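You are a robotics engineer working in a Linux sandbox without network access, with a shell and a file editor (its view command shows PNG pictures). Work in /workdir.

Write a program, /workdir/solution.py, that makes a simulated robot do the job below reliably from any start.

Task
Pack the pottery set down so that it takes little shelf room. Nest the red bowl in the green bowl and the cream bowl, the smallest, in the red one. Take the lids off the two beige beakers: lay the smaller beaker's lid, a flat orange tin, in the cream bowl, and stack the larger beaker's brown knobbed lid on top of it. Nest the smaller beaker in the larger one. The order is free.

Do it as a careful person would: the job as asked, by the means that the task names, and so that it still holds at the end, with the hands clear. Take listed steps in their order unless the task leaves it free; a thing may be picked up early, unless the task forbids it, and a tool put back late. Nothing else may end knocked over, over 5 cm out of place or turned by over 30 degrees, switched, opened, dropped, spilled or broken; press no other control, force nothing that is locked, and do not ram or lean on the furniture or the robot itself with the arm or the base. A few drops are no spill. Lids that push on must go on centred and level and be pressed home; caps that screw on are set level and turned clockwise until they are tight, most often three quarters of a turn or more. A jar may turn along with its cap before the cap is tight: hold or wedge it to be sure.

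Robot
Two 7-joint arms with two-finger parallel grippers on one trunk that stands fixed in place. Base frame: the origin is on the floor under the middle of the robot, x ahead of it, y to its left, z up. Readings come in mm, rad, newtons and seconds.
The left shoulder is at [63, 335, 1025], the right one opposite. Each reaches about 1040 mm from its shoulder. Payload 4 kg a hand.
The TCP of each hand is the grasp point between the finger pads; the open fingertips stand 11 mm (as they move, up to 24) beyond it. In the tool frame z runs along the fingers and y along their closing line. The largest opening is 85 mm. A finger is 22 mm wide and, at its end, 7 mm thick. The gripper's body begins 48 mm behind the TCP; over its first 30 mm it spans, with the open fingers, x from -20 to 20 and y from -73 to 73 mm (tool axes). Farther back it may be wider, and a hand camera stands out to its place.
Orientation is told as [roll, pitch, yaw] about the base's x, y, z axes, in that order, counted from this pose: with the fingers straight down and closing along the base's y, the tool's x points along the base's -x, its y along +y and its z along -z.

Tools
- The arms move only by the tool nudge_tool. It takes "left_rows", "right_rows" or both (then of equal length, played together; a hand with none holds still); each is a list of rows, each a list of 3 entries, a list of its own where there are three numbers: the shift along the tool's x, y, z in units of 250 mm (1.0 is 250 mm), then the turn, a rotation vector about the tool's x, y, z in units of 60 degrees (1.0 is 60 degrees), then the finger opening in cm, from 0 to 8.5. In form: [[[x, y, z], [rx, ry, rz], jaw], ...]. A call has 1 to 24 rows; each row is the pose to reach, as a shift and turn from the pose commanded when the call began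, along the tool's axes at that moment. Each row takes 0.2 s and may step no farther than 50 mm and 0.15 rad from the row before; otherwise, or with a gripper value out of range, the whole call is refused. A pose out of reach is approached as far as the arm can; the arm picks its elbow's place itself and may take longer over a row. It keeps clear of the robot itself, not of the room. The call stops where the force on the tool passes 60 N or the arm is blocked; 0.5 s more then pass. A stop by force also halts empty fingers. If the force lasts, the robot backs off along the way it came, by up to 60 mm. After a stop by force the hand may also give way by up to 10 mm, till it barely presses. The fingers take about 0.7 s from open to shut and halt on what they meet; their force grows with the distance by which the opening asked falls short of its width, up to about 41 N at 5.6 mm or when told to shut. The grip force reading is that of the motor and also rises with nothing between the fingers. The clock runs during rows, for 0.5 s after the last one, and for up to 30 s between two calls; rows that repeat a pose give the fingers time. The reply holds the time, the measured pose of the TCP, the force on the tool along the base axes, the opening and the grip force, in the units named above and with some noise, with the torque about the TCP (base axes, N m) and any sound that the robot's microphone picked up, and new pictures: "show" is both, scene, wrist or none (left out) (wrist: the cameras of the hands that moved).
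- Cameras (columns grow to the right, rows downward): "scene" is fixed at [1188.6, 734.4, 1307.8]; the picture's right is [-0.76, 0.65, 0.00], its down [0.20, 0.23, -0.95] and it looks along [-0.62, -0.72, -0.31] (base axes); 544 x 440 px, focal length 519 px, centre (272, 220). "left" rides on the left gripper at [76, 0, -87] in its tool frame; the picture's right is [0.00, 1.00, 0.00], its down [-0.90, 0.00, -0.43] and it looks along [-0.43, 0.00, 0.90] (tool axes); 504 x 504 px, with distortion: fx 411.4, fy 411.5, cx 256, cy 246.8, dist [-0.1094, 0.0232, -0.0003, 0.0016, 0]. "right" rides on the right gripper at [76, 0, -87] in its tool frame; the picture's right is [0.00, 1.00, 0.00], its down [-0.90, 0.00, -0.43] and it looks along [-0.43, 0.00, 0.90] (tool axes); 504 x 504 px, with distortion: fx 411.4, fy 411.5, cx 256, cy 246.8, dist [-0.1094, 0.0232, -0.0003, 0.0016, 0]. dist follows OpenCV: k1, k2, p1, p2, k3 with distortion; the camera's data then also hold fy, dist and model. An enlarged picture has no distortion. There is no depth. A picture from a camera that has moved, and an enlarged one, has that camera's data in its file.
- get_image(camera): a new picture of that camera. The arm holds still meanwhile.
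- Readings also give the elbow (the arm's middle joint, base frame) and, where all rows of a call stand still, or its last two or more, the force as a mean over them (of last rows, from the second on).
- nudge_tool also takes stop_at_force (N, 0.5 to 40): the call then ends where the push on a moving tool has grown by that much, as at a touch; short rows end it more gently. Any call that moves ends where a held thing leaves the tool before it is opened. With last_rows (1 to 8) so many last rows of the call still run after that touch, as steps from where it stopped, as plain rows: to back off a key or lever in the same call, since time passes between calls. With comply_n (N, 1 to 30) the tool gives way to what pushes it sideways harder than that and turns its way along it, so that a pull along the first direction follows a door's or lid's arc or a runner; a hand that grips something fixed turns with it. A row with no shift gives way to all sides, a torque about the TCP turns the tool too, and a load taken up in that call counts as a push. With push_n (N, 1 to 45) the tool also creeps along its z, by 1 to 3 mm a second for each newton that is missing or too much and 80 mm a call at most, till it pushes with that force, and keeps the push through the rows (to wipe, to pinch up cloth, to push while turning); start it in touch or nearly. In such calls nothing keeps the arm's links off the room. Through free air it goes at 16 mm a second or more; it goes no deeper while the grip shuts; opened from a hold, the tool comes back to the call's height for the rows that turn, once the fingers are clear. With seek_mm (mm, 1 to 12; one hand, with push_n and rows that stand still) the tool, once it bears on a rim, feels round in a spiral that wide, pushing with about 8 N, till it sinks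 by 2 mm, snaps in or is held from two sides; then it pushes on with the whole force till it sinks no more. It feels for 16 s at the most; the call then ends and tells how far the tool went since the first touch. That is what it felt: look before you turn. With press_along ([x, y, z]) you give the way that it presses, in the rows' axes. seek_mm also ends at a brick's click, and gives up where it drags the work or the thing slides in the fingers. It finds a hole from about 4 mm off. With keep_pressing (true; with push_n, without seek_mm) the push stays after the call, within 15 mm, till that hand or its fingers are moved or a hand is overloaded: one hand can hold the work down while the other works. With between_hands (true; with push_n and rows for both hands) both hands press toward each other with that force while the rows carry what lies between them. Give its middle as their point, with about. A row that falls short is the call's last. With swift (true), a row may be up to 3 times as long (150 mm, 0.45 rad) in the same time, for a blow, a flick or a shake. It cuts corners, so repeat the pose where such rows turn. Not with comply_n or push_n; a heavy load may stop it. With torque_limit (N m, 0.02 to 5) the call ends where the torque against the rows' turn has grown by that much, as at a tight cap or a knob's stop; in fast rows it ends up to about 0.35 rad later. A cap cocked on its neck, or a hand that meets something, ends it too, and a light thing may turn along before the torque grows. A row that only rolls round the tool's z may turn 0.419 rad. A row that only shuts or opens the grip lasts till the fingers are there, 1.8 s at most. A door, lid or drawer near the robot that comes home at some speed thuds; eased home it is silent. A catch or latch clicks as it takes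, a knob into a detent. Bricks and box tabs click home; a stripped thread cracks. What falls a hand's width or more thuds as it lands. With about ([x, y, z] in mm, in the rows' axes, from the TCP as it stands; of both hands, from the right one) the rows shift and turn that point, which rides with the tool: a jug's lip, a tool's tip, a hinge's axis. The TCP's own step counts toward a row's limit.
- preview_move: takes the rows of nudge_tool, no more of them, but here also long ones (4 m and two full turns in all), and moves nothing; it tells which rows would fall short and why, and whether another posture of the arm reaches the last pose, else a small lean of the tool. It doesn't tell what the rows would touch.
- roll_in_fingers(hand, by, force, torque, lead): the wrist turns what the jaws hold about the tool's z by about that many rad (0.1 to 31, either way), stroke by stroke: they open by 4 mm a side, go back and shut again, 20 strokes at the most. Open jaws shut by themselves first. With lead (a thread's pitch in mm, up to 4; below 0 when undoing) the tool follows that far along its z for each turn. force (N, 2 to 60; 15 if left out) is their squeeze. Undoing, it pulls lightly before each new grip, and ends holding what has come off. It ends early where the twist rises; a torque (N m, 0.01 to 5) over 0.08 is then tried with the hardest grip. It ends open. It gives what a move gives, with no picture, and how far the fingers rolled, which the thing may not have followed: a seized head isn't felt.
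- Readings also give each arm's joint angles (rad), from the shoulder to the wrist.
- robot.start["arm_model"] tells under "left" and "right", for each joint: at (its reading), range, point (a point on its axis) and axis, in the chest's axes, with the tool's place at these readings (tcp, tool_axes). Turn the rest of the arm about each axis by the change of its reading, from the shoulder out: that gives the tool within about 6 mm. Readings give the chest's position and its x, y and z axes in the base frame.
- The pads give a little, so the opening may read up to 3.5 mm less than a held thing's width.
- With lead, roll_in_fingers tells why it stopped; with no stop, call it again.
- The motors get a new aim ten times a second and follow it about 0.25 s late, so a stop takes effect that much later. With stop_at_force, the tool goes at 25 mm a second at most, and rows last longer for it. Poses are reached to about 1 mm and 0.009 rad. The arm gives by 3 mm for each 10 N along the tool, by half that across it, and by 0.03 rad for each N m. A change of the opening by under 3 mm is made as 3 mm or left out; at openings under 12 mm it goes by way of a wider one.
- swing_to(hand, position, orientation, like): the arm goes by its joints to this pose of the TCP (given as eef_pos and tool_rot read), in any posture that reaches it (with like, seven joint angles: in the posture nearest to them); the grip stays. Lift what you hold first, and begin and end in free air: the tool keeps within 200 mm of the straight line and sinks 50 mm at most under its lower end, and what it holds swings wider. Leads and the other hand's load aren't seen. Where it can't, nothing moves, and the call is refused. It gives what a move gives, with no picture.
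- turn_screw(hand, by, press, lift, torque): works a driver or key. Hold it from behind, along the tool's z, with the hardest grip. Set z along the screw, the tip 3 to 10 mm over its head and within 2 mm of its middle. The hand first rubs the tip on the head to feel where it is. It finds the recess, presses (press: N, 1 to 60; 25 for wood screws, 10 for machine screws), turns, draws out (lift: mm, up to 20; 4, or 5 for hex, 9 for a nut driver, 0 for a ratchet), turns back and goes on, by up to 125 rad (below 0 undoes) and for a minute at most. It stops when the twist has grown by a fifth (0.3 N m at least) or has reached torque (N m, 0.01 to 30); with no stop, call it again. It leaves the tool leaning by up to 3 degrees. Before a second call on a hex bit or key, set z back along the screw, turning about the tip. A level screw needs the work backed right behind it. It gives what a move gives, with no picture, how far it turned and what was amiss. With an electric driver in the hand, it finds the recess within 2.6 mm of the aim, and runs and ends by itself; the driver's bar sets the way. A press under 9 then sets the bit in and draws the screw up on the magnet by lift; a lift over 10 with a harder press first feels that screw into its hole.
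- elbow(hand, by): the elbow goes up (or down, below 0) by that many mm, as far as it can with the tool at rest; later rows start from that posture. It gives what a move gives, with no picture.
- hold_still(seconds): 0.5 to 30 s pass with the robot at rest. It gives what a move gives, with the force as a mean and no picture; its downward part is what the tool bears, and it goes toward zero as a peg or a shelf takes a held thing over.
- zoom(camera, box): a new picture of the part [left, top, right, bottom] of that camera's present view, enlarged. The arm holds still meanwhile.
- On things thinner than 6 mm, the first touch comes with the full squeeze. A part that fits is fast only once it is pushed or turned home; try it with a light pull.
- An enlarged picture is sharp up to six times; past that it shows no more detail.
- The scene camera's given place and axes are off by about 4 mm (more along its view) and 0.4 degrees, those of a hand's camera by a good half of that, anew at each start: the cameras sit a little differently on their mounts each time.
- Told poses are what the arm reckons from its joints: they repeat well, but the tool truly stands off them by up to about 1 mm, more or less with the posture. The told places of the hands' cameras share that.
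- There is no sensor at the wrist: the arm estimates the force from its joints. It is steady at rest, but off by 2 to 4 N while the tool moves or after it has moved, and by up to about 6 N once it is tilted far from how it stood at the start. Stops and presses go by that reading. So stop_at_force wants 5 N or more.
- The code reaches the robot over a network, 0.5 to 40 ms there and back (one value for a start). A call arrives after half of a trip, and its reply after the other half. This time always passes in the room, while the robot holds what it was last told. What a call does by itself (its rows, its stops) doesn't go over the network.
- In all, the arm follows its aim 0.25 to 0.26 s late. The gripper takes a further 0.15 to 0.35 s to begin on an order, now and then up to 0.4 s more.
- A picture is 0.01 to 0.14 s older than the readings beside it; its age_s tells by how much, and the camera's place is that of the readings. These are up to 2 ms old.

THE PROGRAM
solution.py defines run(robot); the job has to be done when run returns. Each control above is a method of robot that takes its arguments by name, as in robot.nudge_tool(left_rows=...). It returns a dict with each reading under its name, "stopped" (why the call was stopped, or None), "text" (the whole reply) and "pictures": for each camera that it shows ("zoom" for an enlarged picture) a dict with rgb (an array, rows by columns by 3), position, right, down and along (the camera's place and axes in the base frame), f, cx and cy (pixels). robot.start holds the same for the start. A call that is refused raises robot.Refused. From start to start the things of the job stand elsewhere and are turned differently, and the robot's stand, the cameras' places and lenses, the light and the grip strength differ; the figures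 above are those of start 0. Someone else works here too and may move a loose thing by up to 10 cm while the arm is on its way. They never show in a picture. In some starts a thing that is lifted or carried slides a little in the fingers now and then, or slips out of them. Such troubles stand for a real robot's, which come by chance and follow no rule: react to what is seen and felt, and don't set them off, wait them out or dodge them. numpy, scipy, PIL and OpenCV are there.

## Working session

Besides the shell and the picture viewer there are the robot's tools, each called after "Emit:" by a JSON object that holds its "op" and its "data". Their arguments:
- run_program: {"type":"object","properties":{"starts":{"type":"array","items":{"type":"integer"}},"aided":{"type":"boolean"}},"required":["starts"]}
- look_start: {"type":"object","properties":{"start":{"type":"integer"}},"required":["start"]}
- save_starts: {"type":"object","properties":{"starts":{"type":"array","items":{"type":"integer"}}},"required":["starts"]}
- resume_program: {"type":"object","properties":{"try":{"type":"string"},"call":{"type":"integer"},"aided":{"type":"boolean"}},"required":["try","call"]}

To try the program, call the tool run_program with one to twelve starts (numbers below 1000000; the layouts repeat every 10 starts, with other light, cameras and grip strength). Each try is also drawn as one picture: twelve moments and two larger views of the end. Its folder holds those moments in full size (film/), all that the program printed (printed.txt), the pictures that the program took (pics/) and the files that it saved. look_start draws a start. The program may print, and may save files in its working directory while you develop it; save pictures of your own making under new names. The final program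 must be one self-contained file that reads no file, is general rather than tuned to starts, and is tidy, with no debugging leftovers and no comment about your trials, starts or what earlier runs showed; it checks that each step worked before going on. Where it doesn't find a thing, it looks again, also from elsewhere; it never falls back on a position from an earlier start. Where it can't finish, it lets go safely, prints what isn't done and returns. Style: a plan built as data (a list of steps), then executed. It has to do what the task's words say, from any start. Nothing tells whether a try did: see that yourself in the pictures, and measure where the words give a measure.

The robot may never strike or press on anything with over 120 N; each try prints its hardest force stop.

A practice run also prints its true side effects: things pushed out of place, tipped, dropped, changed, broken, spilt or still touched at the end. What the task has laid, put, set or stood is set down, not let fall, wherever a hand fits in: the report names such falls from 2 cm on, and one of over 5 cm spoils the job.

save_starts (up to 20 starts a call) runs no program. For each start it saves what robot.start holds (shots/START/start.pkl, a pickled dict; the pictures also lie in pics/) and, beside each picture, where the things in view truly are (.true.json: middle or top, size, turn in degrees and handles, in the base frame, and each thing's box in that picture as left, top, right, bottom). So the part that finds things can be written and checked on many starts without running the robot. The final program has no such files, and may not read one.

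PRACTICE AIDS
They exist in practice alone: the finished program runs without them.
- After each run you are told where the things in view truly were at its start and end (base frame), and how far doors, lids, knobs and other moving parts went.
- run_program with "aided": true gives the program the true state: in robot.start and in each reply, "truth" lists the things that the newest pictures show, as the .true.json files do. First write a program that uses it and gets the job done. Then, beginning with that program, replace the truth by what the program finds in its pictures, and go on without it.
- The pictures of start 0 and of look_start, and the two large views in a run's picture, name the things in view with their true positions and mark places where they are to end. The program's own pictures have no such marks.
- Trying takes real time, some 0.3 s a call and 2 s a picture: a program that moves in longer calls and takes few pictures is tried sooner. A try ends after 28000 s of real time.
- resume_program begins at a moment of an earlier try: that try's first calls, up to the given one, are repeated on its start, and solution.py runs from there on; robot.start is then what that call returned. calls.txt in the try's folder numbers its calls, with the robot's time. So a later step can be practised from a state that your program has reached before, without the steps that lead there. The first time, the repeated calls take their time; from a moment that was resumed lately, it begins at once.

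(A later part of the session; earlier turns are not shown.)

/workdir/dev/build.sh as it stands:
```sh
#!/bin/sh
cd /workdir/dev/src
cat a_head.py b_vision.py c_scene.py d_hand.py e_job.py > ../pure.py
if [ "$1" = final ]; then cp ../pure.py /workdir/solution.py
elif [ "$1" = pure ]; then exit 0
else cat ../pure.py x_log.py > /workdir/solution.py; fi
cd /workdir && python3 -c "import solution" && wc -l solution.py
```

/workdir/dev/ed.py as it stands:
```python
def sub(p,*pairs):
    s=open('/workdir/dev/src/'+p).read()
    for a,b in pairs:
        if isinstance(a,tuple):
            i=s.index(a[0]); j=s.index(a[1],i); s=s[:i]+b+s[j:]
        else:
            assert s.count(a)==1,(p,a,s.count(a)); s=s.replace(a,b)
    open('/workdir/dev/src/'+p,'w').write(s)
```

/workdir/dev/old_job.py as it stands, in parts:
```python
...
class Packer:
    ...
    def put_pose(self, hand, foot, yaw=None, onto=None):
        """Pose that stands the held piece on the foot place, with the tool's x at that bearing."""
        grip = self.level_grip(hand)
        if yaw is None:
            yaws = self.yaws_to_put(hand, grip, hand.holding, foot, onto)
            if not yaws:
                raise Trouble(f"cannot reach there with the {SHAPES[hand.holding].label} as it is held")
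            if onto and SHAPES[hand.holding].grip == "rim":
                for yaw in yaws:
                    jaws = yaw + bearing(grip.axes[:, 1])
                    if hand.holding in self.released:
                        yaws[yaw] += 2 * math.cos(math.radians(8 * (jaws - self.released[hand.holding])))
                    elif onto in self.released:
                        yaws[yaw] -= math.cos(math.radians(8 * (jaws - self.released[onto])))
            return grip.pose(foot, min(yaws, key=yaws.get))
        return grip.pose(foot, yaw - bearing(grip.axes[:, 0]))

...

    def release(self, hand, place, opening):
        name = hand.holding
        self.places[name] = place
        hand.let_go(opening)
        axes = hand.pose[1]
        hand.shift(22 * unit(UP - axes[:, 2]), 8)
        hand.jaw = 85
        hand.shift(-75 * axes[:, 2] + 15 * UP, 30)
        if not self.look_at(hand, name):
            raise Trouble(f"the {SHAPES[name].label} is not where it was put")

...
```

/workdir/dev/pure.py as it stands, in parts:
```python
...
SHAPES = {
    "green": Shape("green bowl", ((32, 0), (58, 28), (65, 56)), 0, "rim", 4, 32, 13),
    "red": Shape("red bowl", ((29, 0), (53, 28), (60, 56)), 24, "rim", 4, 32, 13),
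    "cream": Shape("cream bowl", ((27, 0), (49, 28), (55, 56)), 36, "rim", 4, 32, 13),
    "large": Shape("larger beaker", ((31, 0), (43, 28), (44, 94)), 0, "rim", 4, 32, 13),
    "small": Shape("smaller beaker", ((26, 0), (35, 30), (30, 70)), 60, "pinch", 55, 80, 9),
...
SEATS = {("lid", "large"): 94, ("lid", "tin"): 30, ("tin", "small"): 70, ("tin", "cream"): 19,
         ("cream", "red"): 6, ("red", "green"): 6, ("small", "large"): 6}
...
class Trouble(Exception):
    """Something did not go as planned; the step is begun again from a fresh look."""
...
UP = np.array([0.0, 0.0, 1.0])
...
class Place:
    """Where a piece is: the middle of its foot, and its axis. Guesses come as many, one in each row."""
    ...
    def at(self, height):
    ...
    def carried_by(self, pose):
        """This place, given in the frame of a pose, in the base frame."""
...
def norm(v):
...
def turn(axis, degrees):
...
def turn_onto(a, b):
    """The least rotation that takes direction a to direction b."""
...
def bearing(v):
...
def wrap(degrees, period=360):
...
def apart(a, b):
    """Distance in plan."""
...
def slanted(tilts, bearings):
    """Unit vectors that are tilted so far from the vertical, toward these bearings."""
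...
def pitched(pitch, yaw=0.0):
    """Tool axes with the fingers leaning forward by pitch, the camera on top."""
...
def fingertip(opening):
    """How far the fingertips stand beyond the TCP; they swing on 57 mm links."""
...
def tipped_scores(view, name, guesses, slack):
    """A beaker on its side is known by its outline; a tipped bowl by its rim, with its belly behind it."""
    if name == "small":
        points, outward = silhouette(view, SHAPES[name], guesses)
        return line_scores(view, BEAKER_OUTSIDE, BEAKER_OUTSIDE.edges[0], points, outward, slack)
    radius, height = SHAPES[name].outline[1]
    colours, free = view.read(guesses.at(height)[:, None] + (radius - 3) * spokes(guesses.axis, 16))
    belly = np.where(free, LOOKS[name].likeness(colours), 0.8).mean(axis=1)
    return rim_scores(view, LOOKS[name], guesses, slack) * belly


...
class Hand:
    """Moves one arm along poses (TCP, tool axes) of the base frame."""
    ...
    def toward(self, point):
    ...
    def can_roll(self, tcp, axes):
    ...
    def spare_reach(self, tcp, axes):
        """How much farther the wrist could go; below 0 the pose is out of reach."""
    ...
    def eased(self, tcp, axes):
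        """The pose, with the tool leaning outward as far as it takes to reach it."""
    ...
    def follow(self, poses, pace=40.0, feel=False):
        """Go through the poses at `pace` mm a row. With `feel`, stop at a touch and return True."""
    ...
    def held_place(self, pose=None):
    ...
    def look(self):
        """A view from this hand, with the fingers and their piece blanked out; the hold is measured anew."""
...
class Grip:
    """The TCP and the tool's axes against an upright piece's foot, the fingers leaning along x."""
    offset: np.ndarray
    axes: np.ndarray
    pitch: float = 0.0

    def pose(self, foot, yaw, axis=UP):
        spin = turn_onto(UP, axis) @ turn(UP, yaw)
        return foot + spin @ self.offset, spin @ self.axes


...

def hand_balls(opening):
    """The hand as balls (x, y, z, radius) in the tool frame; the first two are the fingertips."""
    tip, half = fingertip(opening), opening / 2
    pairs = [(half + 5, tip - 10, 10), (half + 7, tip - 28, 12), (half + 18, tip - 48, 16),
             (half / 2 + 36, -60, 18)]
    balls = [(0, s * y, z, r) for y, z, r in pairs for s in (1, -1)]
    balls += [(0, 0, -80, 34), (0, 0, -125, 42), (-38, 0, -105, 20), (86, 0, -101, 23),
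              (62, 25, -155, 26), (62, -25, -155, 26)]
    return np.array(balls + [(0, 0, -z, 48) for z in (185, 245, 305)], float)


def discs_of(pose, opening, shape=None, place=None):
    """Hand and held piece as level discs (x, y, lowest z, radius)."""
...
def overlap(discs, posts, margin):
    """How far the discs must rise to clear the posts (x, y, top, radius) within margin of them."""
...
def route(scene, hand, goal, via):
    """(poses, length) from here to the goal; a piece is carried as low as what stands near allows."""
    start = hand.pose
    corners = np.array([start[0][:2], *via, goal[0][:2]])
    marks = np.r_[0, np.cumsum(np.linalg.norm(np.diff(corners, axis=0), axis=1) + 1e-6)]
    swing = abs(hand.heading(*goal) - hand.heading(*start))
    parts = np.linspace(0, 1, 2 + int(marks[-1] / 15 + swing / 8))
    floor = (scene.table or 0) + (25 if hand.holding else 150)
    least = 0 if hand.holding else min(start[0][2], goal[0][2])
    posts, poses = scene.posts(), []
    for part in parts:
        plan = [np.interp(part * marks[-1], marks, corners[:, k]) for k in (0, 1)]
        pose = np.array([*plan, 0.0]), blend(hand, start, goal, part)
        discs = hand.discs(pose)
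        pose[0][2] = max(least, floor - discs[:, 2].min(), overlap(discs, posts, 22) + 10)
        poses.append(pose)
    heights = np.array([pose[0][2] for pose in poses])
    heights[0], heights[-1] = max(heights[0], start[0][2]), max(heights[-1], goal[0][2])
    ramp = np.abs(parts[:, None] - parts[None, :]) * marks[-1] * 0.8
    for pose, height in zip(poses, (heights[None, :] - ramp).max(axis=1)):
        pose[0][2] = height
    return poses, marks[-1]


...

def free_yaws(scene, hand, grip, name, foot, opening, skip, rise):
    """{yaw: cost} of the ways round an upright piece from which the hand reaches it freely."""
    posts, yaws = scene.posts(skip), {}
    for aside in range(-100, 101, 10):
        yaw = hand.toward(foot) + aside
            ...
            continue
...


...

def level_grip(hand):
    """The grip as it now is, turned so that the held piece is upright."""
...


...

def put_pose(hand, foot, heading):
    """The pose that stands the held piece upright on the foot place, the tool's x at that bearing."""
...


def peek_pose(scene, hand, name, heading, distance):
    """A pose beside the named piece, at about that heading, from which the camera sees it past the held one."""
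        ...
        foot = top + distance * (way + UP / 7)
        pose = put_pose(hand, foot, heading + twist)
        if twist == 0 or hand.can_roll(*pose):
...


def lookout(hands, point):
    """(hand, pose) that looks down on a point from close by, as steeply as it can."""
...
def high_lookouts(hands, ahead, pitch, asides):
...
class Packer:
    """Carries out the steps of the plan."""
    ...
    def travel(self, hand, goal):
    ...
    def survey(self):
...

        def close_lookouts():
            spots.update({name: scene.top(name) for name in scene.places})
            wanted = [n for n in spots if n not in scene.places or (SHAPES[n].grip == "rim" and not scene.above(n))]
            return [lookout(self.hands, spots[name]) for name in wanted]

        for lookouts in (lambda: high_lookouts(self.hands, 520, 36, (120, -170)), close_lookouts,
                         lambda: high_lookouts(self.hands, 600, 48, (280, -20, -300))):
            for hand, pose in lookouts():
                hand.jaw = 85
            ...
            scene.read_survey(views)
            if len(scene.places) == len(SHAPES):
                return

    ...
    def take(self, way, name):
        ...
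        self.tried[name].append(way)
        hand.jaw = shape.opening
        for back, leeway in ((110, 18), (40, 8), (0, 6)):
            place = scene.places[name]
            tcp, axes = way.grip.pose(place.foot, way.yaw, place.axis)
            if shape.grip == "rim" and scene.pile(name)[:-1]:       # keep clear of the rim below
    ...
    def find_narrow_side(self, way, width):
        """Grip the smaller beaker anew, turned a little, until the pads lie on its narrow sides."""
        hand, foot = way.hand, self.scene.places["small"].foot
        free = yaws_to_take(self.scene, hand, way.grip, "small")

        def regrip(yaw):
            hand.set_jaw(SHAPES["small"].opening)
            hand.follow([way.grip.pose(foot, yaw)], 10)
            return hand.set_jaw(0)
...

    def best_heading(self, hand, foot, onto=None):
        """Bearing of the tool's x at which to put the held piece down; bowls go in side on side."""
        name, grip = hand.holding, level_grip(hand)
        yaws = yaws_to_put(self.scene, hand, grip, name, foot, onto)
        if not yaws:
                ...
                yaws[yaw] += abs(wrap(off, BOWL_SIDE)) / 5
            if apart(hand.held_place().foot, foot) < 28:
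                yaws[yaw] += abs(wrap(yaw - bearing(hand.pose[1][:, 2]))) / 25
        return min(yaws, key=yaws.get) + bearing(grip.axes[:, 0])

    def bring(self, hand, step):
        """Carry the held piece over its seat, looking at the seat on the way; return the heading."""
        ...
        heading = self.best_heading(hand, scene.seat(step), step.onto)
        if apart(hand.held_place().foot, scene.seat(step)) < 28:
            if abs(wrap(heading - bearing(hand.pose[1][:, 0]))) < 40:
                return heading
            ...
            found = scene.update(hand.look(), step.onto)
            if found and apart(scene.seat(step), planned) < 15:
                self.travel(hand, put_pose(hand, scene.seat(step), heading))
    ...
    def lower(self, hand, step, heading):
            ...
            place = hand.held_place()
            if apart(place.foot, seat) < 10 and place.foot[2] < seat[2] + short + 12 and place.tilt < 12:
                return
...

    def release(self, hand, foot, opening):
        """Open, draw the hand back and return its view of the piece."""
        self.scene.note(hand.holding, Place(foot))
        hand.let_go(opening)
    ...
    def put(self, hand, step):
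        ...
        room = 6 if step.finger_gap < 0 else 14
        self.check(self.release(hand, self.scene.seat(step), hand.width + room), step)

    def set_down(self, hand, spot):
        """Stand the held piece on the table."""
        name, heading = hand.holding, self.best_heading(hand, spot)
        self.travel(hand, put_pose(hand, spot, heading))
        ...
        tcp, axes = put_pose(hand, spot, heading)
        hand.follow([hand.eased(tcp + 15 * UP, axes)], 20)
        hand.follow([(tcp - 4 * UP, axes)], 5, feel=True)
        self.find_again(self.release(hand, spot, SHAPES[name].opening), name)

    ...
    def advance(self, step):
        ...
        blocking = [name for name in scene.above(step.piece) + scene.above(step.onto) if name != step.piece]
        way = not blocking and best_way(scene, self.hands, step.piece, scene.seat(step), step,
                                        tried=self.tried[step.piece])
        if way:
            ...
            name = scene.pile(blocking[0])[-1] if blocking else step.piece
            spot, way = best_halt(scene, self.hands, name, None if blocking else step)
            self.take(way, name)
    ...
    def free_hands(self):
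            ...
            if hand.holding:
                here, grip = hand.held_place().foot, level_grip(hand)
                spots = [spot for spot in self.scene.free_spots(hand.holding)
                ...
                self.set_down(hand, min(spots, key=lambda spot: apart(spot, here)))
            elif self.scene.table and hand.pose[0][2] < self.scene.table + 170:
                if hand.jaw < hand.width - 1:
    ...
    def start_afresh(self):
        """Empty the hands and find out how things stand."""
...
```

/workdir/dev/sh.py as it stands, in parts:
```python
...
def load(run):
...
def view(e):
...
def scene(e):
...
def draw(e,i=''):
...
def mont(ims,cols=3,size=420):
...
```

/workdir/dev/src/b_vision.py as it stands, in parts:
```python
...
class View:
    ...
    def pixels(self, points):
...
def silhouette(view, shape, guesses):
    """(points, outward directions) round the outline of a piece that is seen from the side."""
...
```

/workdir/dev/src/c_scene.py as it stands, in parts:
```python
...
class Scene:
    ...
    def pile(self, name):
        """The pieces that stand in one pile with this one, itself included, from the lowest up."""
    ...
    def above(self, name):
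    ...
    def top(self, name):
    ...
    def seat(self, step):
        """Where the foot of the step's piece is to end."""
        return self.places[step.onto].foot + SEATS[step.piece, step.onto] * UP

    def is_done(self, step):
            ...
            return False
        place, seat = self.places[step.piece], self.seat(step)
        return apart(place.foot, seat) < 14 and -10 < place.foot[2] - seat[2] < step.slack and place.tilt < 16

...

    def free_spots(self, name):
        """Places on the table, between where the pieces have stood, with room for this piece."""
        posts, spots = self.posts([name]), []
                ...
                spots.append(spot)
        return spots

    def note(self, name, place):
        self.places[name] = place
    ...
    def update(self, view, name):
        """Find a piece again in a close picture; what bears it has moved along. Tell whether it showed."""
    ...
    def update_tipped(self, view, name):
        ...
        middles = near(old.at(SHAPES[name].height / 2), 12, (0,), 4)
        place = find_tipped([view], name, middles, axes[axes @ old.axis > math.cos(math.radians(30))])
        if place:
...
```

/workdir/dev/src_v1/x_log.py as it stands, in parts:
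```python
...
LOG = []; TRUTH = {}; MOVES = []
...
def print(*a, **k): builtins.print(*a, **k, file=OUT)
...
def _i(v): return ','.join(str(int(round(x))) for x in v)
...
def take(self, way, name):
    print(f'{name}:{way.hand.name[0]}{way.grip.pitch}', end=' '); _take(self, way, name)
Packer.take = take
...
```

```bash
cd /workdir/dev; cat > /tmp/e3.py <<'E'
import sys; sys.path.insert(0,'/workdir/dev')
from ed import sub
sub('c_scene.py',
('''        """Where the foot of the step's piece is to end."""
        return self.places[step.onto].foot + SEATS[step.piece, step.onto] * UP''','''        """Where the step's piece is to end."""
        return Place(self.places[step.onto].foot + SEATS[step.piece, step.onto] * UP)'''),
('''place, seat = self.places[step.piece], self.seat(step)
''','''place, seat = self.places[step.piece], self.seat(step).foot
'''),
('''    def free_spots(self, name):
        """Places on the table, between where the pieces have stood, with room for this piece."""''','''    def free_spots(self, name, here):
        """Places on the table, between where the pieces have stood, with room for this piece; the nearest first."""'''),
('''        return spots

''','''        return [Place(spot) for spot in sorted(spots, key=lambda spot: apart(spot, here))]

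'''),
('''math.cos(math.radians(30))''','''math.cos(math.radians(20))'''),
)
sub('d_hand.py',
(('''    pitch: float = 0.0

    def pose(''','def hand_balls('),'''    cost: float = 0.0

    def pose(self, place, yaw):
        spin = turn_onto(UP, place.axis) @ turn(UP, yaw)
        return place.foot + spin @ self.offset, spin @ self.axes


def make_grip(offset, axes, cost=0.0):
    back = turn(UP, -bearing(axes[:, 2]))
    return Grip(back @ offset, back @ axes, cost)


def grips_for(shape, max_pitch):
    """The ways to take a piece; a leaning hand reaches farther and grips with its lower corner."""
    for pitch in np.arange(5 if shape.grip == "pinch" else 0, max_pitch + 1, 5):
        pad = np.array([-min(7, pitch / 4), 0, fingertip(shape.width)])
        if shape.grip == "pinch":
            axes = pitched(pitch)
            yield make_grip((shape.height - shape.depth) * UP - axes @ pad, axes, pitch / 10)
            continue
        (knee, knee_height), (rim, height) = shape.outline[-2:]
        wall = pitched(math.degrees(math.atan2(rim - knee, height - knee_height)))
        spot = np.array([shape.width / 2 - rim, 0, height]) + shape.depth * wall[:, 2]
        for roll in (90, -90):
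            axes = wall @ turn(UP, roll) @ turn([0, 1, 0], pitch)
            yield make_grip(spot - axes @ pad, axes, pitch / 10)


def belly_grips():
    """The ways to take the smaller beaker when it lies on its side, the camera toward its mouth or its foot."""
    for pitch, roll in itertools.product(range(45, 140, 10), (0, 180)):
        axes = pitched(pitch) @ turn(UP, roll)
        yield make_grip(36 * UP - 6 * axes[:, 2], axes, abs(pitch - 65) / 30 + roll / 90)


'''),
)
sub('e_job.py',
('''    parts = np.linspace(0, 1, 2 + int(marks[-1] / 15 + swing / 8))''','''    parts = np.linspace(0, 1, 2 + int(marks[-1] / 15 + swing / 8 + 8 * norm(goal[1][:, 2] - start[1][:, 2])))'''),
(('def free_yaws(','def level_grip('),'''def free_yaws(scene, hand, grip, name, place, opening, skip, rise):
    """{yaw: cost} of the ways round a piece from which the hand reaches it freely."""
    posts, yaws = scene.posts(skip), {}
    for aside in range(-180, 180, 10) if place.is_tipped else range(-100, 101, 10):
        yaw = hand.toward(place.foot) + aside
        tcp, axes = grip.pose(place, yaw)
        spare = min(hand.spare_reach(tcp + rise * UP, axes), hand.spare_reach(tcp - 40 * axes[:, 2], axes) + 10)
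        if spare < 0 or not hand.can_roll(tcp, axes):
            continue
        discs = np.vstack([discs_of((tcp - back * axes[:, 2], axes), opening) for back in (0, 45)])
        if overlap(discs, posts, 3) < 0 and discs[:, 2].min() > scene.table + 3:
            tight = sum(overlap(discs, posts, margin) > -8 for margin in (10, 20, 35))
            awkward = 3 * (1 + axes[2, 2] + abs(axes[2, 1])) if place.is_tipped else abs(aside) / 40
            yaws[yaw] = awkward + 2 * tight + max(0, 20 - spare) / 10
    if name == "small" and not place.is_tipped:     # the beakers are not quite round: leave room to turn
        return {yaw: cost + 4 * sum(all(abs(yaw + by - other) > 1 for other in yaws) for by in (-20, 20))
                for yaw, cost in yaws.items()}
    return yaws


def yaws_to_take(scene, hand, grip, name, place=None):
    """Free yaws for taking a piece from where it is, or from another place."""
    skip = [name] if place else scene.pile(name)
    return free_yaws(scene, hand, grip, name, place or scene.places[name], SHAPES[name].opening, skip, 15)


def yaws_to_put(scene, hand, grip, name, place, onto=None):
    skip = [name] + (scene.pile(onto) if onto else [])
    rise = np.clip(scene.top(onto)[2] - place.foot[2] + 10, 10, 60) if onto else 10
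    return free_yaws(scene, hand, grip, name, place, SHAPES[name].width + 16, skip, rise)


@dataclass
class Way:
    """How a piece is taken."""
    cost: float
    hand: Hand
    grip: Grip
    yaw: float


def best_way(scene, hands, name, target, step=None, start=None, tried=()):
    """The best way to take a piece such that it can be put on the target, unlike those tried before."""
    lying = name == "small" and (start or scene.places[name]).is_tipped
    grips = belly_grips() if lying else grips_for(SHAPES[name], step.max_pitch if step else 60)
    ways = []
    for hand, grip in itertools.product(hands, grips):
        take = yaws_to_take(scene, hand, grip, name, start)
        put = take and yaws_to_put(scene, hand, grip, name, target, step and step.onto)
        if put:
            for yaw, way in itertools.product(take, tried):
                take[yaw] += way.hand is hand and abs(wrap(way.yaw - yaw)) < 25
            yaw = min(take, key=take.get)
            ways.append(Way(take[yaw] + min(put.values()) + grip.cost, hand, grip, yaw))
    return min(ways, key=lambda way: way.cost, default=None)


def best_halt(scene, hands, name, halts, step, tried):
    """(halt, way) to the best of these (halt, next place); None if none can be reached and left."""
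    options = []
    for halt, target in halts:
        way = best_way(scene, hands, name, halt, tried=tried)
        onward = way and (best_way(scene, hands, name, target, step, halt) if target else way)
        if onward:
            distance = apart(scene.places[name].foot, halt.foot) + apart(halt.foot, (target or halt).foot)
            options.append((way.cost + 2 * onward.cost + distance / 150, halt, way))
    return min(options, key=lambda option: option[0])[1:] if options else None


def plan_halt(scene, hands, name, step, tried):
    """(halt, way) to stand a piece on the table; with a step, such that the step can be done from there.

    A tipped piece that cannot be stood up as it lies is first laid down another way round.
    """
    place, half = scene.places[name], SHAPES[name].height / 2
    spots = scene.free_spots(name, place.foot)
    choice = best_halt(scene, hands, name, [(spot, step and scene.seat(step)) for spot in spots[:10]], step, tried)
    if not choice and place.is_tipped:
        level = place.at(half)[2] - scene.table
        halts = [(Place(spot.at(level) - half * axis, axis), spot)
                 for spot in spots[:4] for axis in slanted(place.tilt, [-130, -80, 80, 130])]
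        choice = best_halt(scene, hands, name, halts, None, tried)
    if not choice:
        raise Trouble(f"there is no way to carry the {SHAPES[name].label}")
    return choice


'''),
(('def put_pose(','def peek_pose('),'''def put_pose(hand, place, heading):
    """The pose that puts the held piece in a place, the closing line at that bearing round its axis."""
    grip = level_grip(hand)
    return grip.pose(place, heading - bearing(grip.axes[:, 1]))


'''),
('''put_pose(hand, foot, heading + twist)''','''put_pose(hand, Place(foot), heading + twist)'''),
('''            spots.update({name: scene.top(name) for name in scene.places})
            wanted = [n for n in spots if n not in scene.places or (SHAPES[n].grip == "rim" and not scene.above(n))]
            return [lookout(self.hands, spots[name]) for name in wanted]
''','''            spots.update({name: scene.top(name) for name in scene.places})
            wanted = tipped()
            if len(scene.places) < len(SHAPES):     # it may have been there before, or be inside another
                wanted += [name for name in spots
                           if name not in scene.places or (SHAPES[name].grip == "rim" and not scene.above(name))]
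            return [lookout(self.hands, spots[name]) for name in wanted]
'''),
('''        def close_lookouts():''','''        def tipped():
            return [name for name, place in scene.places.items() if place.is_tipped]

        def close_lookouts():'''),
('''        for lookouts in (lambda: high_lookouts(self.hands, 520, 36, (120, -170)), close_lookouts,
                         lambda: high_lookouts(self.hands, 600, 48, (280, -20, -300))):''','''        for stage, lookouts in enumerate((lambda: high_lookouts(self.hands, 520, 36, (120, -170)), close_lookouts,
                                          lambda: high_lookouts(self.hands, 600, 48, (280, -20, -300)))):'''),
('''            if len(scene.places) == len(SHAPES):
                return''','''            if len(scene.places) == len(SHAPES) and (stage > 0 or not tipped()):
                return'''),
('''way.grip.pose(place.foot, way.yaw, place.axis)''','''way.grip.pose(place, way.yaw)'''),
('''        hand.jaw = shape.opening
        for back''','''        lying = name == "small" and scene.places[name].is_tipped
        hand.jaw = 85 if lying else shape.opening
        for back'''),
('''        if name == "small":
            width = self.find_narrow_side(way, width)
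        if not max(shape.width - 6, 1.5) < width < shape.width + 11:''','''        if name == "small" and not lying:
            width = self.find_narrow_side(way, width)
        if not max(shape.width - 6, 1.5) < width < shape.width + (20 if lying else 11):'''),
('''hand, foot = way.hand, self.scene.places["small"].foot''','''hand, place = way.hand, Place(self.scene.places["small"].foot)'''),
('''way.grip.pose(foot, yaw)], 10)''','''way.grip.pose(place, yaw)], 10)'''),
('''    def best_heading(self, hand, foot, onto=None):
        """Bearing of the tool's x at''','''    def best_heading(self, hand, place, onto=None):
        """Bearing of the closing line at'''),
('''yaws_to_put(self.scene, hand, grip, name, foot, onto)''','''yaws_to_put(self.scene, hand, grip, name, place, onto)'''),
('''            if apart(hand.held_place().foot, foot) < 28:''','''            if onto and apart(hand.held_place().foot, place.foot) < 28:'''),
('''+ bearing(grip.axes[:, 0])

''','''+ bearing(grip.axes[:, 1])

'''),
('''        if apart(hand.held_place().foot, scene.seat(step)) < 28:
            if abs(wrap(heading - bearing(hand.pose[1][:, 0]))) < 40:''','''        if apart(hand.held_place().foot, scene.seat(step).foot) < 28:
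            if abs(wrap(heading - bearing(hand.pose[1][:, 1]))) < 40:'''),
('''apart(scene.seat(step), planned) < 15''','''apart(scene.seat(step).foot, planned.foot) < 15'''),
('''apart(place.foot, seat) < 10 and place.foot[2] < seat[2] + short''','''apart(place.foot, seat.foot) < 10 and place.foot[2] < seat.foot[2] + short'''),
('''    def release(self, hand, foot, opening):''','''    def release(self, hand, place, opening):'''),
('''self.scene.note(hand.holding, Place(foot))''','''self.scene.note(hand.holding, place)'''),
('''        """Stand the held piece on the table."""''','''        """Put the held piece on the table."""'''),
('''self.release(hand, spot, SHAPES[name].opening)''','''self.release(hand, spot, hand.width + 25)'''),
('''        way = not blocking and best_way(scene, self.hands, step.piece, scene.seat(step), step,
                                        tried=self.tried[step.piece])''','''        direct = not blocking and not scene.places[step.piece].is_tipped
        way = direct and best_way(scene, self.hands, step.piece, scene.seat(step), step, tried=self.tried[step.piece])'''),
('''best_halt(scene, self.hands, name, None if blocking else step)''','''plan_halt(scene, self.hands, name, None if blocking else step, self.tried[name])'''),
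(('''                here, grip = hand.held_place()''','''            elif self.scene.table'''),'''                spot = next((spot for spot in self.scene.free_spots(hand.holding, hand.held_place().foot)
                             if yaws_to_put(self.scene, hand, level_grip(hand), hand.holding, spot)), None)
                if spot is None:
                    raise Trouble(f"there is no room to put the {SHAPES[hand.holding].label} down")
                self.set_down(hand, spot)
'''),
)
sub('x_log.py',
("self.scene.seat(step)\n","self.scene.seat(step).foot\n"),
("{way.grip.pitch}'","{way.grip.cost*10:.0f}'"),
)
E
python3 /tmp/e3.py && ./build.sh && python3 -m pyflakes pure.py; cat > t2.py <<'E'
"""planning coverage for tipped pieces"""
from sh import *
import time,types,sys
st=pickle.load(open('/workdir/shots/6/start.pkl','rb')); R=types.SimpleNamespace(start=st)
hands=[S.Hand(R,'left'),S.Hand(R,'right')]
def trial(run,i,n,mid,tilt,b):
    e=load.c.setdefault(run,load(run))[i] if run not in load.c else load.c[run][i]
    sc=scene(load.c[run][5])
    for k,(f,a) in e['places'].items(): sc.note(k,S.Place(f,a))
    ax=S.slanted(tilt,b); sc.note(n,S.Place(np.array(mid,float)-S.SHAPES[n].height/2*ax,ax))
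    step=[s for s in S.PLAN if s.piece==n][0]; t=time.time()
    try:
        h,w=S.plan_halt(sc,hands,n,step,[]); p=w.grip.pose(sc.places[n],w.yaw)
        return f"{'TURN' if h.is_tipped else 'up'} {w.hand.name[0]} p{np.degrees(np.arccos(-w.grip.axes[2,2])):.0f}{'c' if w.grip.axes[2,0]<0 else ''} lean{np.degrees(np.arccos(-p[1][2,2])):.0f} d{S.apart(h.foot,mid):.0f} {time.time()-t:.0f}s"
    except S.Trouble: return 'NONE %.0fs'%(time.time()-t)
load.c={}
for run,i,n,mid,tilt in (('023_start76',48,'small',(704,83,880),97),('024_start103',48,'small',(708,-352,880),97),('023_start76',48,'small',(870,60,880),97),('024_start110',32,'cream',(707,-163,889),50),('024_start110',32,'cream',(820,250,889),50)):
    print(run,n,mid,' | '.join(f'{b}: '+trial(run,i,n,mid,tilt,b) for b in range(-150,181,60)),flush=True)
E
timeout 560 python3 t2.py
```

```text
1587 solution.py
023_start76 small (704, 83, 880) -150: up l p65 lean32 d59 3s | -90: up r p65 lean32 d59 3s | -30: TURN l p105 lean8 d8 8s | 30: up l p75 lean32 d169 3s | 90: up l p65 lean32 d176 3s | 150: up r p65 lean33 d59 2s
024_start103 small (708, -352, 880) -150: NONE 3s | -90: TURN r p105 lean8 d220 7s | -30: TURN r p105 lean8 d71 6s | 30: NONE 3s | 90: up r p65 lean40 d58 3s | 150: up r p55 lean47 d71 3s
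023_start76 small (870, 60, 880) -150: up l p65 lean39 d167 2s | -90: NONE 3s | -30: TURN l p125 lean34 d136 4s | 30: TURN l p125 lean34 d136 4s | 90: NONE 3s | 150: up l p55c lean43 d167 2s
024_start110 cream (707, -163, 889) -150: up l p19 lean35 d66 6s | -90: up r p19 lean34 d66 5s | -30: up r p37 lean34 d66 4s | 30: up r p51 lean4 d66 4s | 90: up l p12 lean49 d66 6s | 150: up l p12 lean50 d66 7s
024_start110 cream (820, 250, 889) -150: up l p12 lean48 d186 6s | -90: up r p16 lean59 d167 5s | -30: up l p61 lean16 d186 3s | 30: up l p61 lean18 d186 3s | 90: up l p12 lean49 d186 4s | 150: up l p12 lean48 d186 5s
python3.13: No module named pyflakes
```

```bash
cd /workdir/dev; cat > /tmp/e4.py <<'E'
import sys; sys.path.insert(0,'/workdir/dev')
from ed import sub
sub('d_hand.py',
(('def belly_grips(','def hand_balls('),'''def lying_grips():
    """The ways to take the smaller beaker when it lies on its side: across its belly, or from end to end."""
    for pitch, roll in itertools.product(range(45, 140, 10), (0, 180)):
        axes = pitched(pitch) @ turn(UP, roll)
        yield make_grip(36 * UP - 6 * axes[:, 2], axes, abs(pitch - 65) / 30 + roll / 90)
    for roll in (90, -90):
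        axes = pitched(90) @ turn(UP, roll)
        yield make_grip(35 * UP - 24 * axes[:, 2], axes, 4)


'''))
sub('e_job.py',
('belly_grips()','lying_grips()'),
(('        name, heading = hand.holding, self.best_heading(hand, spot)','        hand.follow([hand.eased(tcp + 15'),'''        name, (tcp, axes) = hand.holding, put_pose(hand, spot, self.best_heading(hand, spot))
        self.travel(hand, (tcp, axes))
        hand.look()
        tcp = tcp + spot.foot - hand.held_place((tcp, axes)).foot
'''),
('SHAPES[name].width + 16, skip, rise)','85 if place.is_tipped else SHAPES[name].width + 16, skip, rise)'),
)
E
python3 /tmp/e4.py; sed -i 's/85 if place.is_tipped else SHAPES\[name\].width + 16/SHAPES[name].width + (25 if place.is_tipped else 16)/' src/e_job.py
cat > src/x_tip.py <<'E'


_put = Packer.put; TIPPED = {}; RNG = []
def put(self, hand, step):
    if not RNG:
        RNG.append(np.random.default_rng(int(LOG[0]['pic']['rgb'].sum())))
        TIPPED[['red', 'cream'][RNG[0].integers(2)]] = 1; TIPPED['small'] = 1
    rng, n, sc = RNG[0], step.piece, self.scene
    if not TIPPED.pop(n, 0): return _put(self, hand, step)
    half = SHAPES[n].height / 2; here = hand.held_place().foot; seat = sc.seat(step).foot
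    def lying(tilt, level):
        ax = slanted(tilt, rng.uniform(0, 360)); mid = here + rng.uniform(0, 1) * (seat - here) + rng.normal(size=3) * 50; mid[2] = sc.table + level
        posts = sc.posts([n]); room = np.min(np.linalg.norm(posts[:, :2] - mid[:2], axis=1) - posts[:, 3])
        return Place(mid - half * ax, ax) if room > SHAPES[n].radius + 14 and 620 < mid[0] < 860 else None
    for _ in range(400):
        p = lying(rng.choice([75, 95]), 35) if n == 'small' else lying(50, 43)
        if p and yaws_to_put(sc, hand, level_grip(hand), n, p): break
    else: print('no tip'); return _put(self, hand, step)
    self.set_down(hand, p); print(f'\nTIP {n} {_i(p.at(half))} az {bearing(p.axis):.0f}')
    if n == 'small' and rng.uniform() < 0.6:
        self.start_afresh(); az = rng.uniform(0, 360)
        for _ in range(60):
            p = lying(sc.places[n].tilt, 33)
            way = p and best_way(sc, self.hands, n, p)
            if way:
                self.take(way, n); self.set_down(way.hand, p); print(f'\nTURNED {_i(p.at(half))} az {bearing(p.axis):.0f}'); break
    sc.places.pop(n)
    raise Trouble('tip test')
Packer.put = put
_ph = plan_halt
def plan_halt(scene, hands, name, step, tried):
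    h, w = _ph(scene, hands, name, step, tried); p = scene.places[name]
    print(f"[{'turn' if h.is_tipped else 'halt'} tilt {p.tilt:.0f}/{TRUTH[name]['tilt']} az {bearing(p.axis):.0f} p{np.degrees(np.arccos(-w.grip.axes[2,2])):.0f}]", end=' '); return h, w
E
sed -i 's|^else cat|elif [ "$1" = tip ]; then cat ../pure.py x_log.py x_tip.py > /workdir/solution.py\nelse cat|' build.sh; ./build.sh tip; timeout 560 python3 t2.py
```

```text
1623 solution.py
023_start76 small (704, 83, 880) -150: up l p65 lean32 d59 3s | -90: up r p65 lean32 d59 4s | -30: TURN l p105 lean8 d8 8s | 30: up l p75 lean32 d169 3s | 90: up l p65 lean32 d176 3s | 150: up r p65 lean33 d59 3s
024_start103 small (708, -352, 880) -150: TURN r p90 lean21 d110 7s | -90: TURN r p105 lean8 d220 8s | -30: TURN r p105 lean8 d71 7s | 30: TURN r p90 lean24 d45 7s | 90: up r p65 lean40 d58 3s | 150: up r p55 lean47 d71 3s
023_start76 small (870, 60, 880) -150: up l p65 lean39 d167 3s | -90: NONE 4s | -30: TURN l p125 lean34 d136 4s | 30: TURN l p90 lean61 d136 6s | 90: TURN l p90 lean32 d136 5s | 150: up l p55c lean43 d167 2s
024_start110 cream (707, -163, 889) -150: up l p19 lean35 d66 7s | -90: up r p19 lean34 d66 5s | -30: up r p37 lean34 d66 4s | 30: up r p51 lean4 d66 4s | 90: up l p12 lean49 d66 6s | 150: up l p12 lean50 d66 7s
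024_start110 cream (820, 250, 889) -150: up l p12 lean48 d186 6s | -90: up r p16 lean59 d167 5s | -30: up l p61 lean16 d186 3s | 30: up l p61 lean18 d186 4s | 90: up l p12 lean49 d186 5s | 150: up l p12 lean48 d186 5s
```

```bash
cd /workdir/dev; ./build.sh
```

```text
1590 solution.py
```

Emit:
{"op": "run_program", "data": {"starts": [76,103,110,102], "aided": true}}

```text
start 76: the program ran to its end; ended at 235 s after 166 calls; force stops 0; side effects: none; picture: runs/025_start76/film.png
truly, at the start (base frame, mm): stoneware bowl middle [715.0, 110.0, 878.0], turned 2.0 degrees; stoneware bowl middle [832.0, -76.0, 878.0], turned 81.0 degrees; stoneware bowl middle [836.0, 282.0, 878.0], turned -179.0 degrees; tin of encaustic wax middle [881.0, 73.0, 935.0], turned 100.0 degrees; teapot lid middle [683.0, -234.0, 964.0], turned -4.0 degrees; bisque beaker middle [881.0, 73.0, 885.0], turned 100.0 degrees; bisque beaker middle [683.0, -234.0, 897.0], turned -4.0 degrees
truly, at the end (base frame, mm): stoneware bowl middle [833.0, -79.0, 884.0], turned -4.0 degrees; stoneware bowl middle [833.0, -78.0, 878.0], turned 86.0 degrees; stoneware bowl middle [833.0, -79.0, 890.0], turned 136.0 degrees; tin of encaustic wax middle [834.0, -79.0, 896.0], turned 90.0 degrees; teapot lid middle [833.0, -78.0, 931.0], turned 4.0 degrees; bisque beaker middle [681.0, -232.0, 891.0], turned 55.0 degrees; bisque beaker middle [682.0, -232.0, 897.0], turned -2.0 degrees
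red:r15 Looking again: the red bowl slipped out of the fingers.
red:r15  #19 check red 0,-1,9 done False
red:r15 cream:l35 tin:l40 lid:r30 small:l35 The set is packed.

start 103: the program ran to its end; ended at 871 s after 381 calls; force stops 0; side effects: bisque ware tipped; picture: runs/025_start103/film.png
truly, at the start (base frame, mm): stoneware bowl middle [649.0, 222.0, 878.0], turned 133.0 degrees; stoneware bowl middle [661.0, -18.0, 878.0], turned -126.0 degrees; stoneware bowl middle [714.0, 579.0, 878.0], turned 36.0 degrees; tin of encaustic wax middle [809.0, 31.0, 935.0], turned -158.0 degrees; teapot lid middle [764.0, -417.0, 964.0], turned 19.0 degrees; bisque beaker middle [809.0, 31.0, 885.0], turned -158.0 degrees; bisque beaker middle [764.0, -417.0, 897.0], turned 19.0 degrees
truly, at the end (base frame, mm): stoneware bowl middle [653.0, -18.0, 884.0], turned 105.0 degrees; stoneware bowl middle [654.0, -18.0, 878.0], turned -119.0 degrees; stoneware bowl middle [654.0, -18.0, 890.0], turned 12.0 degrees; tin of encaustic wax middle [654.0, -18.0, 896.0], turned -170.0 degrees; teapot lid middle [656.0, -17.0, 931.0], turned 54.0 degrees; bisque beaker middle [757.0, -49.0, 882.0], turned 133.0 degrees; bisque beaker middle [764.0, -417.0, 897.0], turned 19.0 degrees
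red:l0  #11 check red -1,-1,11 done False
red:r0 cream:l0 tin:l30 lid:r15 small:r30 Looking again: the smaller beaker slipped out of the fingers.
Looking again: there is no way to carry the smaller beaker.
Looking again: there is no way to carry the smaller beaker.
Looking again: there is no way to carry the smaller beaker.
Looking again: there is no way to carry the smaller beaker.
Looking again: there is no way to carry the smaller beaker.
small:r17  #76 take small d 0,0,0 tilt 97 err 0,-1,-2
 #77 take small NOT FOUND
Looking again: the smaller beaker is not where it was.
Looking again: ther ...  #143 take small d -2,4,0 tilt 97 err -1,-1,-2
 #144 take small NOT FOUND
Looking again: the smaller beaker is not where it was.
Looking again: there is no way to carry the smaller beaker.
Not done: put the smaller beaker in or on the larger beaker.

start 110: the program ran to its end; ended at 533 s after 302 calls; force stops 0; side effects: none; picture: runs/025_start110/film.png
truly, at the start (base frame, mm): stoneware bowl middle [641.0, 11.0, 878.0], turned 156.0 degrees; stoneware bowl middle [809.0, -210.0, 878.0], turned -13.0 degrees; stoneware bowl middle [689.0, 364.0, 878.0], turned 147.0 degrees; tin of encaustic wax middle [846.0, -31.0, 935.0], turned 38.0 degrees; teapot lid middle [656.0, -272.0, 964.0], turned -64.0 degrees; bisque beaker middle [846.0, -31.0, 885.0], turned 38.0 degrees; bisque beaker middle [656.0, -272.0, 897.0], turned -64.0 degrees
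truly, at the end (base frame, mm): stoneware bowl middle [811.0, -209.0, 884.0], turned 144.0 degrees; stoneware bowl middle [812.0, -209.0, 878.0], turned 8.0 degrees; stoneware bowl middle [811.0, -209.0, 890.0], turned 142.0 degrees; tin of encaustic wax middle [812.0, -209.0, 895.0], turned 18.0 degrees; teapot lid middle [811.0, -209.0, 930.0], turned -63.0 degrees; bisque beaker middle [655.0, -272.0, 891.0], turned 7.0 degrees; bisque beaker middle [656.0, -272.0, 897.0], turned -64.0 degrees
red:r0  #5 take red d 57,24,0 tilt 0 err -26,-12,0
Looking again: the red bowl has moved.
red:r0  #17 check red -1,0,10 done False
red:r0 cream:l45 tin:r35 lid:r20 small:r35 Looking again: the smaller beaker slipped out of the fingers.
small:r25 Looking again: the smaller beaker slipped out of the fingers.
small:l0  #65 take small d -1,-1,0 tilt 97 err 0,0,0
 #66 take small NOT FOUND
Looking again: the smaller beaker is not where it was.
small:l0  #72 take small d -2,-2,0 tilt 97 err -1,0,0
 #73 take small NOT FOUND
Looking again: the smaller beaker is not where it was.
small:l0  #79 take smal ... 97 err 1,1,0
 #87 take small d -1,3,0 tilt 97 err 1,2,0
 #88 take small d 1,-1,0 tilt 97 err 2,2,0
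 #89 held small NOT FOUND
 #90 held small NOT FOUND
small:r5 Looking again: the smaller beaker slipped out of the fingers.
small:r5 The set is packed.

start 102: the program ran to its end; ended at 178 s after 127 calls; force stops 0; side effects: none; picture: runs/025_start102/film.png
truly, at the start (base frame, mm): stoneware bowl middle [656.0, 128.0, 878.0], turned 66.0 degrees; stoneware bowl middle [812.0, -158.0, 878.0], turned -6.0 degrees; stoneware bowl middle [625.0, 341.0, 878.0], turned 19.0 degrees; tin of encaustic wax middle [827.0, 78.0, 935.0], turned 121.0 degrees; teapot lid middle [798.0, -320.0, 964.0], turned -154.0 degrees; bisque beaker middle [827.0, 78.0, 885.0], turned 121.0 degrees; bisque beaker middle [798.0, -320.0, 897.0], turned -154.0 degrees
truly, at the end (base frame, mm): stoneware bowl middle [812.0, -158.0, 884.0], turned 39.0 degrees; stoneware bowl middle [812.0, -158.0, 878.0], turned -5.0 degrees; stoneware bowl middle [812.0, -158.0, 890.0], turned -47.0 degrees; tin of encaustic wax middle [812.0, -158.0, 895.0], turned 99.0 degrees; teapot lid middle [811.0, -158.0, 930.0], turned -142.0 degrees; bisque beaker middle [796.0, -320.0, 892.0], turned 140.0 degrees; bisque beaker middle [795.0, -320.0, 897.0], turned -153.0 degrees
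red:r0 cream:r35 tin:r40 lid:r20 small:r40 The set is packed.
```

```bash
cd /workdir/dev; python3 d6.py | tail -5; python3 - <<'E'
from sh import *
ims=[]
for run,idx in (('025_start103',(50,76,77)),('025_start110',(65,66,87,88,89,90))):
    L=load(run)
    for i in idx:
        e=L[i]; im=draw(e,i); v,_=view(e)
        if 'small' in e['places'] or e['holding']:
            p=S.Place(*e['places']['small']) if 'small' in e['places'] else S.Place(*e['held']).carried_by(e['pose'])
            if p.is_tipped:
                for q in v.pixels(S.silhouette(v,S.SHAPES['small'],S.Place(p.foot[None],p.axis[None]))[0][0]): cv2.circle(im,(int(q[0]),int(q[1])),2,(0,255,0),-1)
            print(run,i,np.round(p.at(35)),round(p.tilt),round(S.bearing(p.axis)),e['truth']['small']['centre'],e['truth']['small']['tilt'],e['width'])
        ims.append(im)
mont(ims,3,420)
E
```

```text
025_start103 small follow<travel<bring<put t since shut 2.6 from [806.  30. 934.] at [787. -85. 957.] force 29.1 rows 15 stopped in row 5 ( -> [757. -49. 882.]
025_start110 small follow<travel<bring<put t since shut 3.0 from [842. -34. 932.] at [730. -83. 956.] force 32.6 rows 12 stopped in row 6 ( -> [794. -51. 885.]
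025_start110 small follow<travel<bring<put t since shut 3.3 from [792. -50. 932.] at [ 667. -164. 1009.] force 33.0 rows 10 stopped in row 8 ( -> [ 644. -164.  880.]
025_start110 small follow<travel<bring<put t since shut 2.8 from [662. -73. 931.] at [ 668. -149. 1006.] force 32.7 rows 7 stopped in row 5 ( -> [664. -90. 885.]
025_start76 red follow<travel<bring<put t since shut 3.0 from [704.  51. 918.] at [767. -31. 975.] force 24.7 rows 7 stopped in row 5 ( -> [741.  56. 878.]
025_start103 50 [758. -52. 880.] 97 34 [757.0, -49.0, 882.0] 84 85.1
025_start103 76 [757. -51. 880.] 97 32 [757.0, -49.0, 882.0] 84 85.1
025_start103 77 [757. -50. 880.] 97 33 [757.0, -49.0, 882.0] 84 85.1
025_start110 65 [ 645. -163.  880.] 97 -168 [644.0, -164.0, 880.0] 97 84.8
025_start110 66 [ 644. -164.  880.] 97 -169 [644.0, -164.0, 880.0] 97 84.8
025_start110 87 [ 645. -163.  880.] 97 -170 [644.0, -164.0, 880.0] 97 84.8
025_start110 88 [ 645. -162.  880.] 97 -166 [644.0, -164.0, 880.0] 97 84.8
025_start110 89 [ 645. -162.  893.] 97 -166 [644.0, -162.0, 894.0] 96 65.2
025_start110 90 [660. -71. 910.] 0 -159 [661.0, -72.0, 909.0] 2 63.2
```

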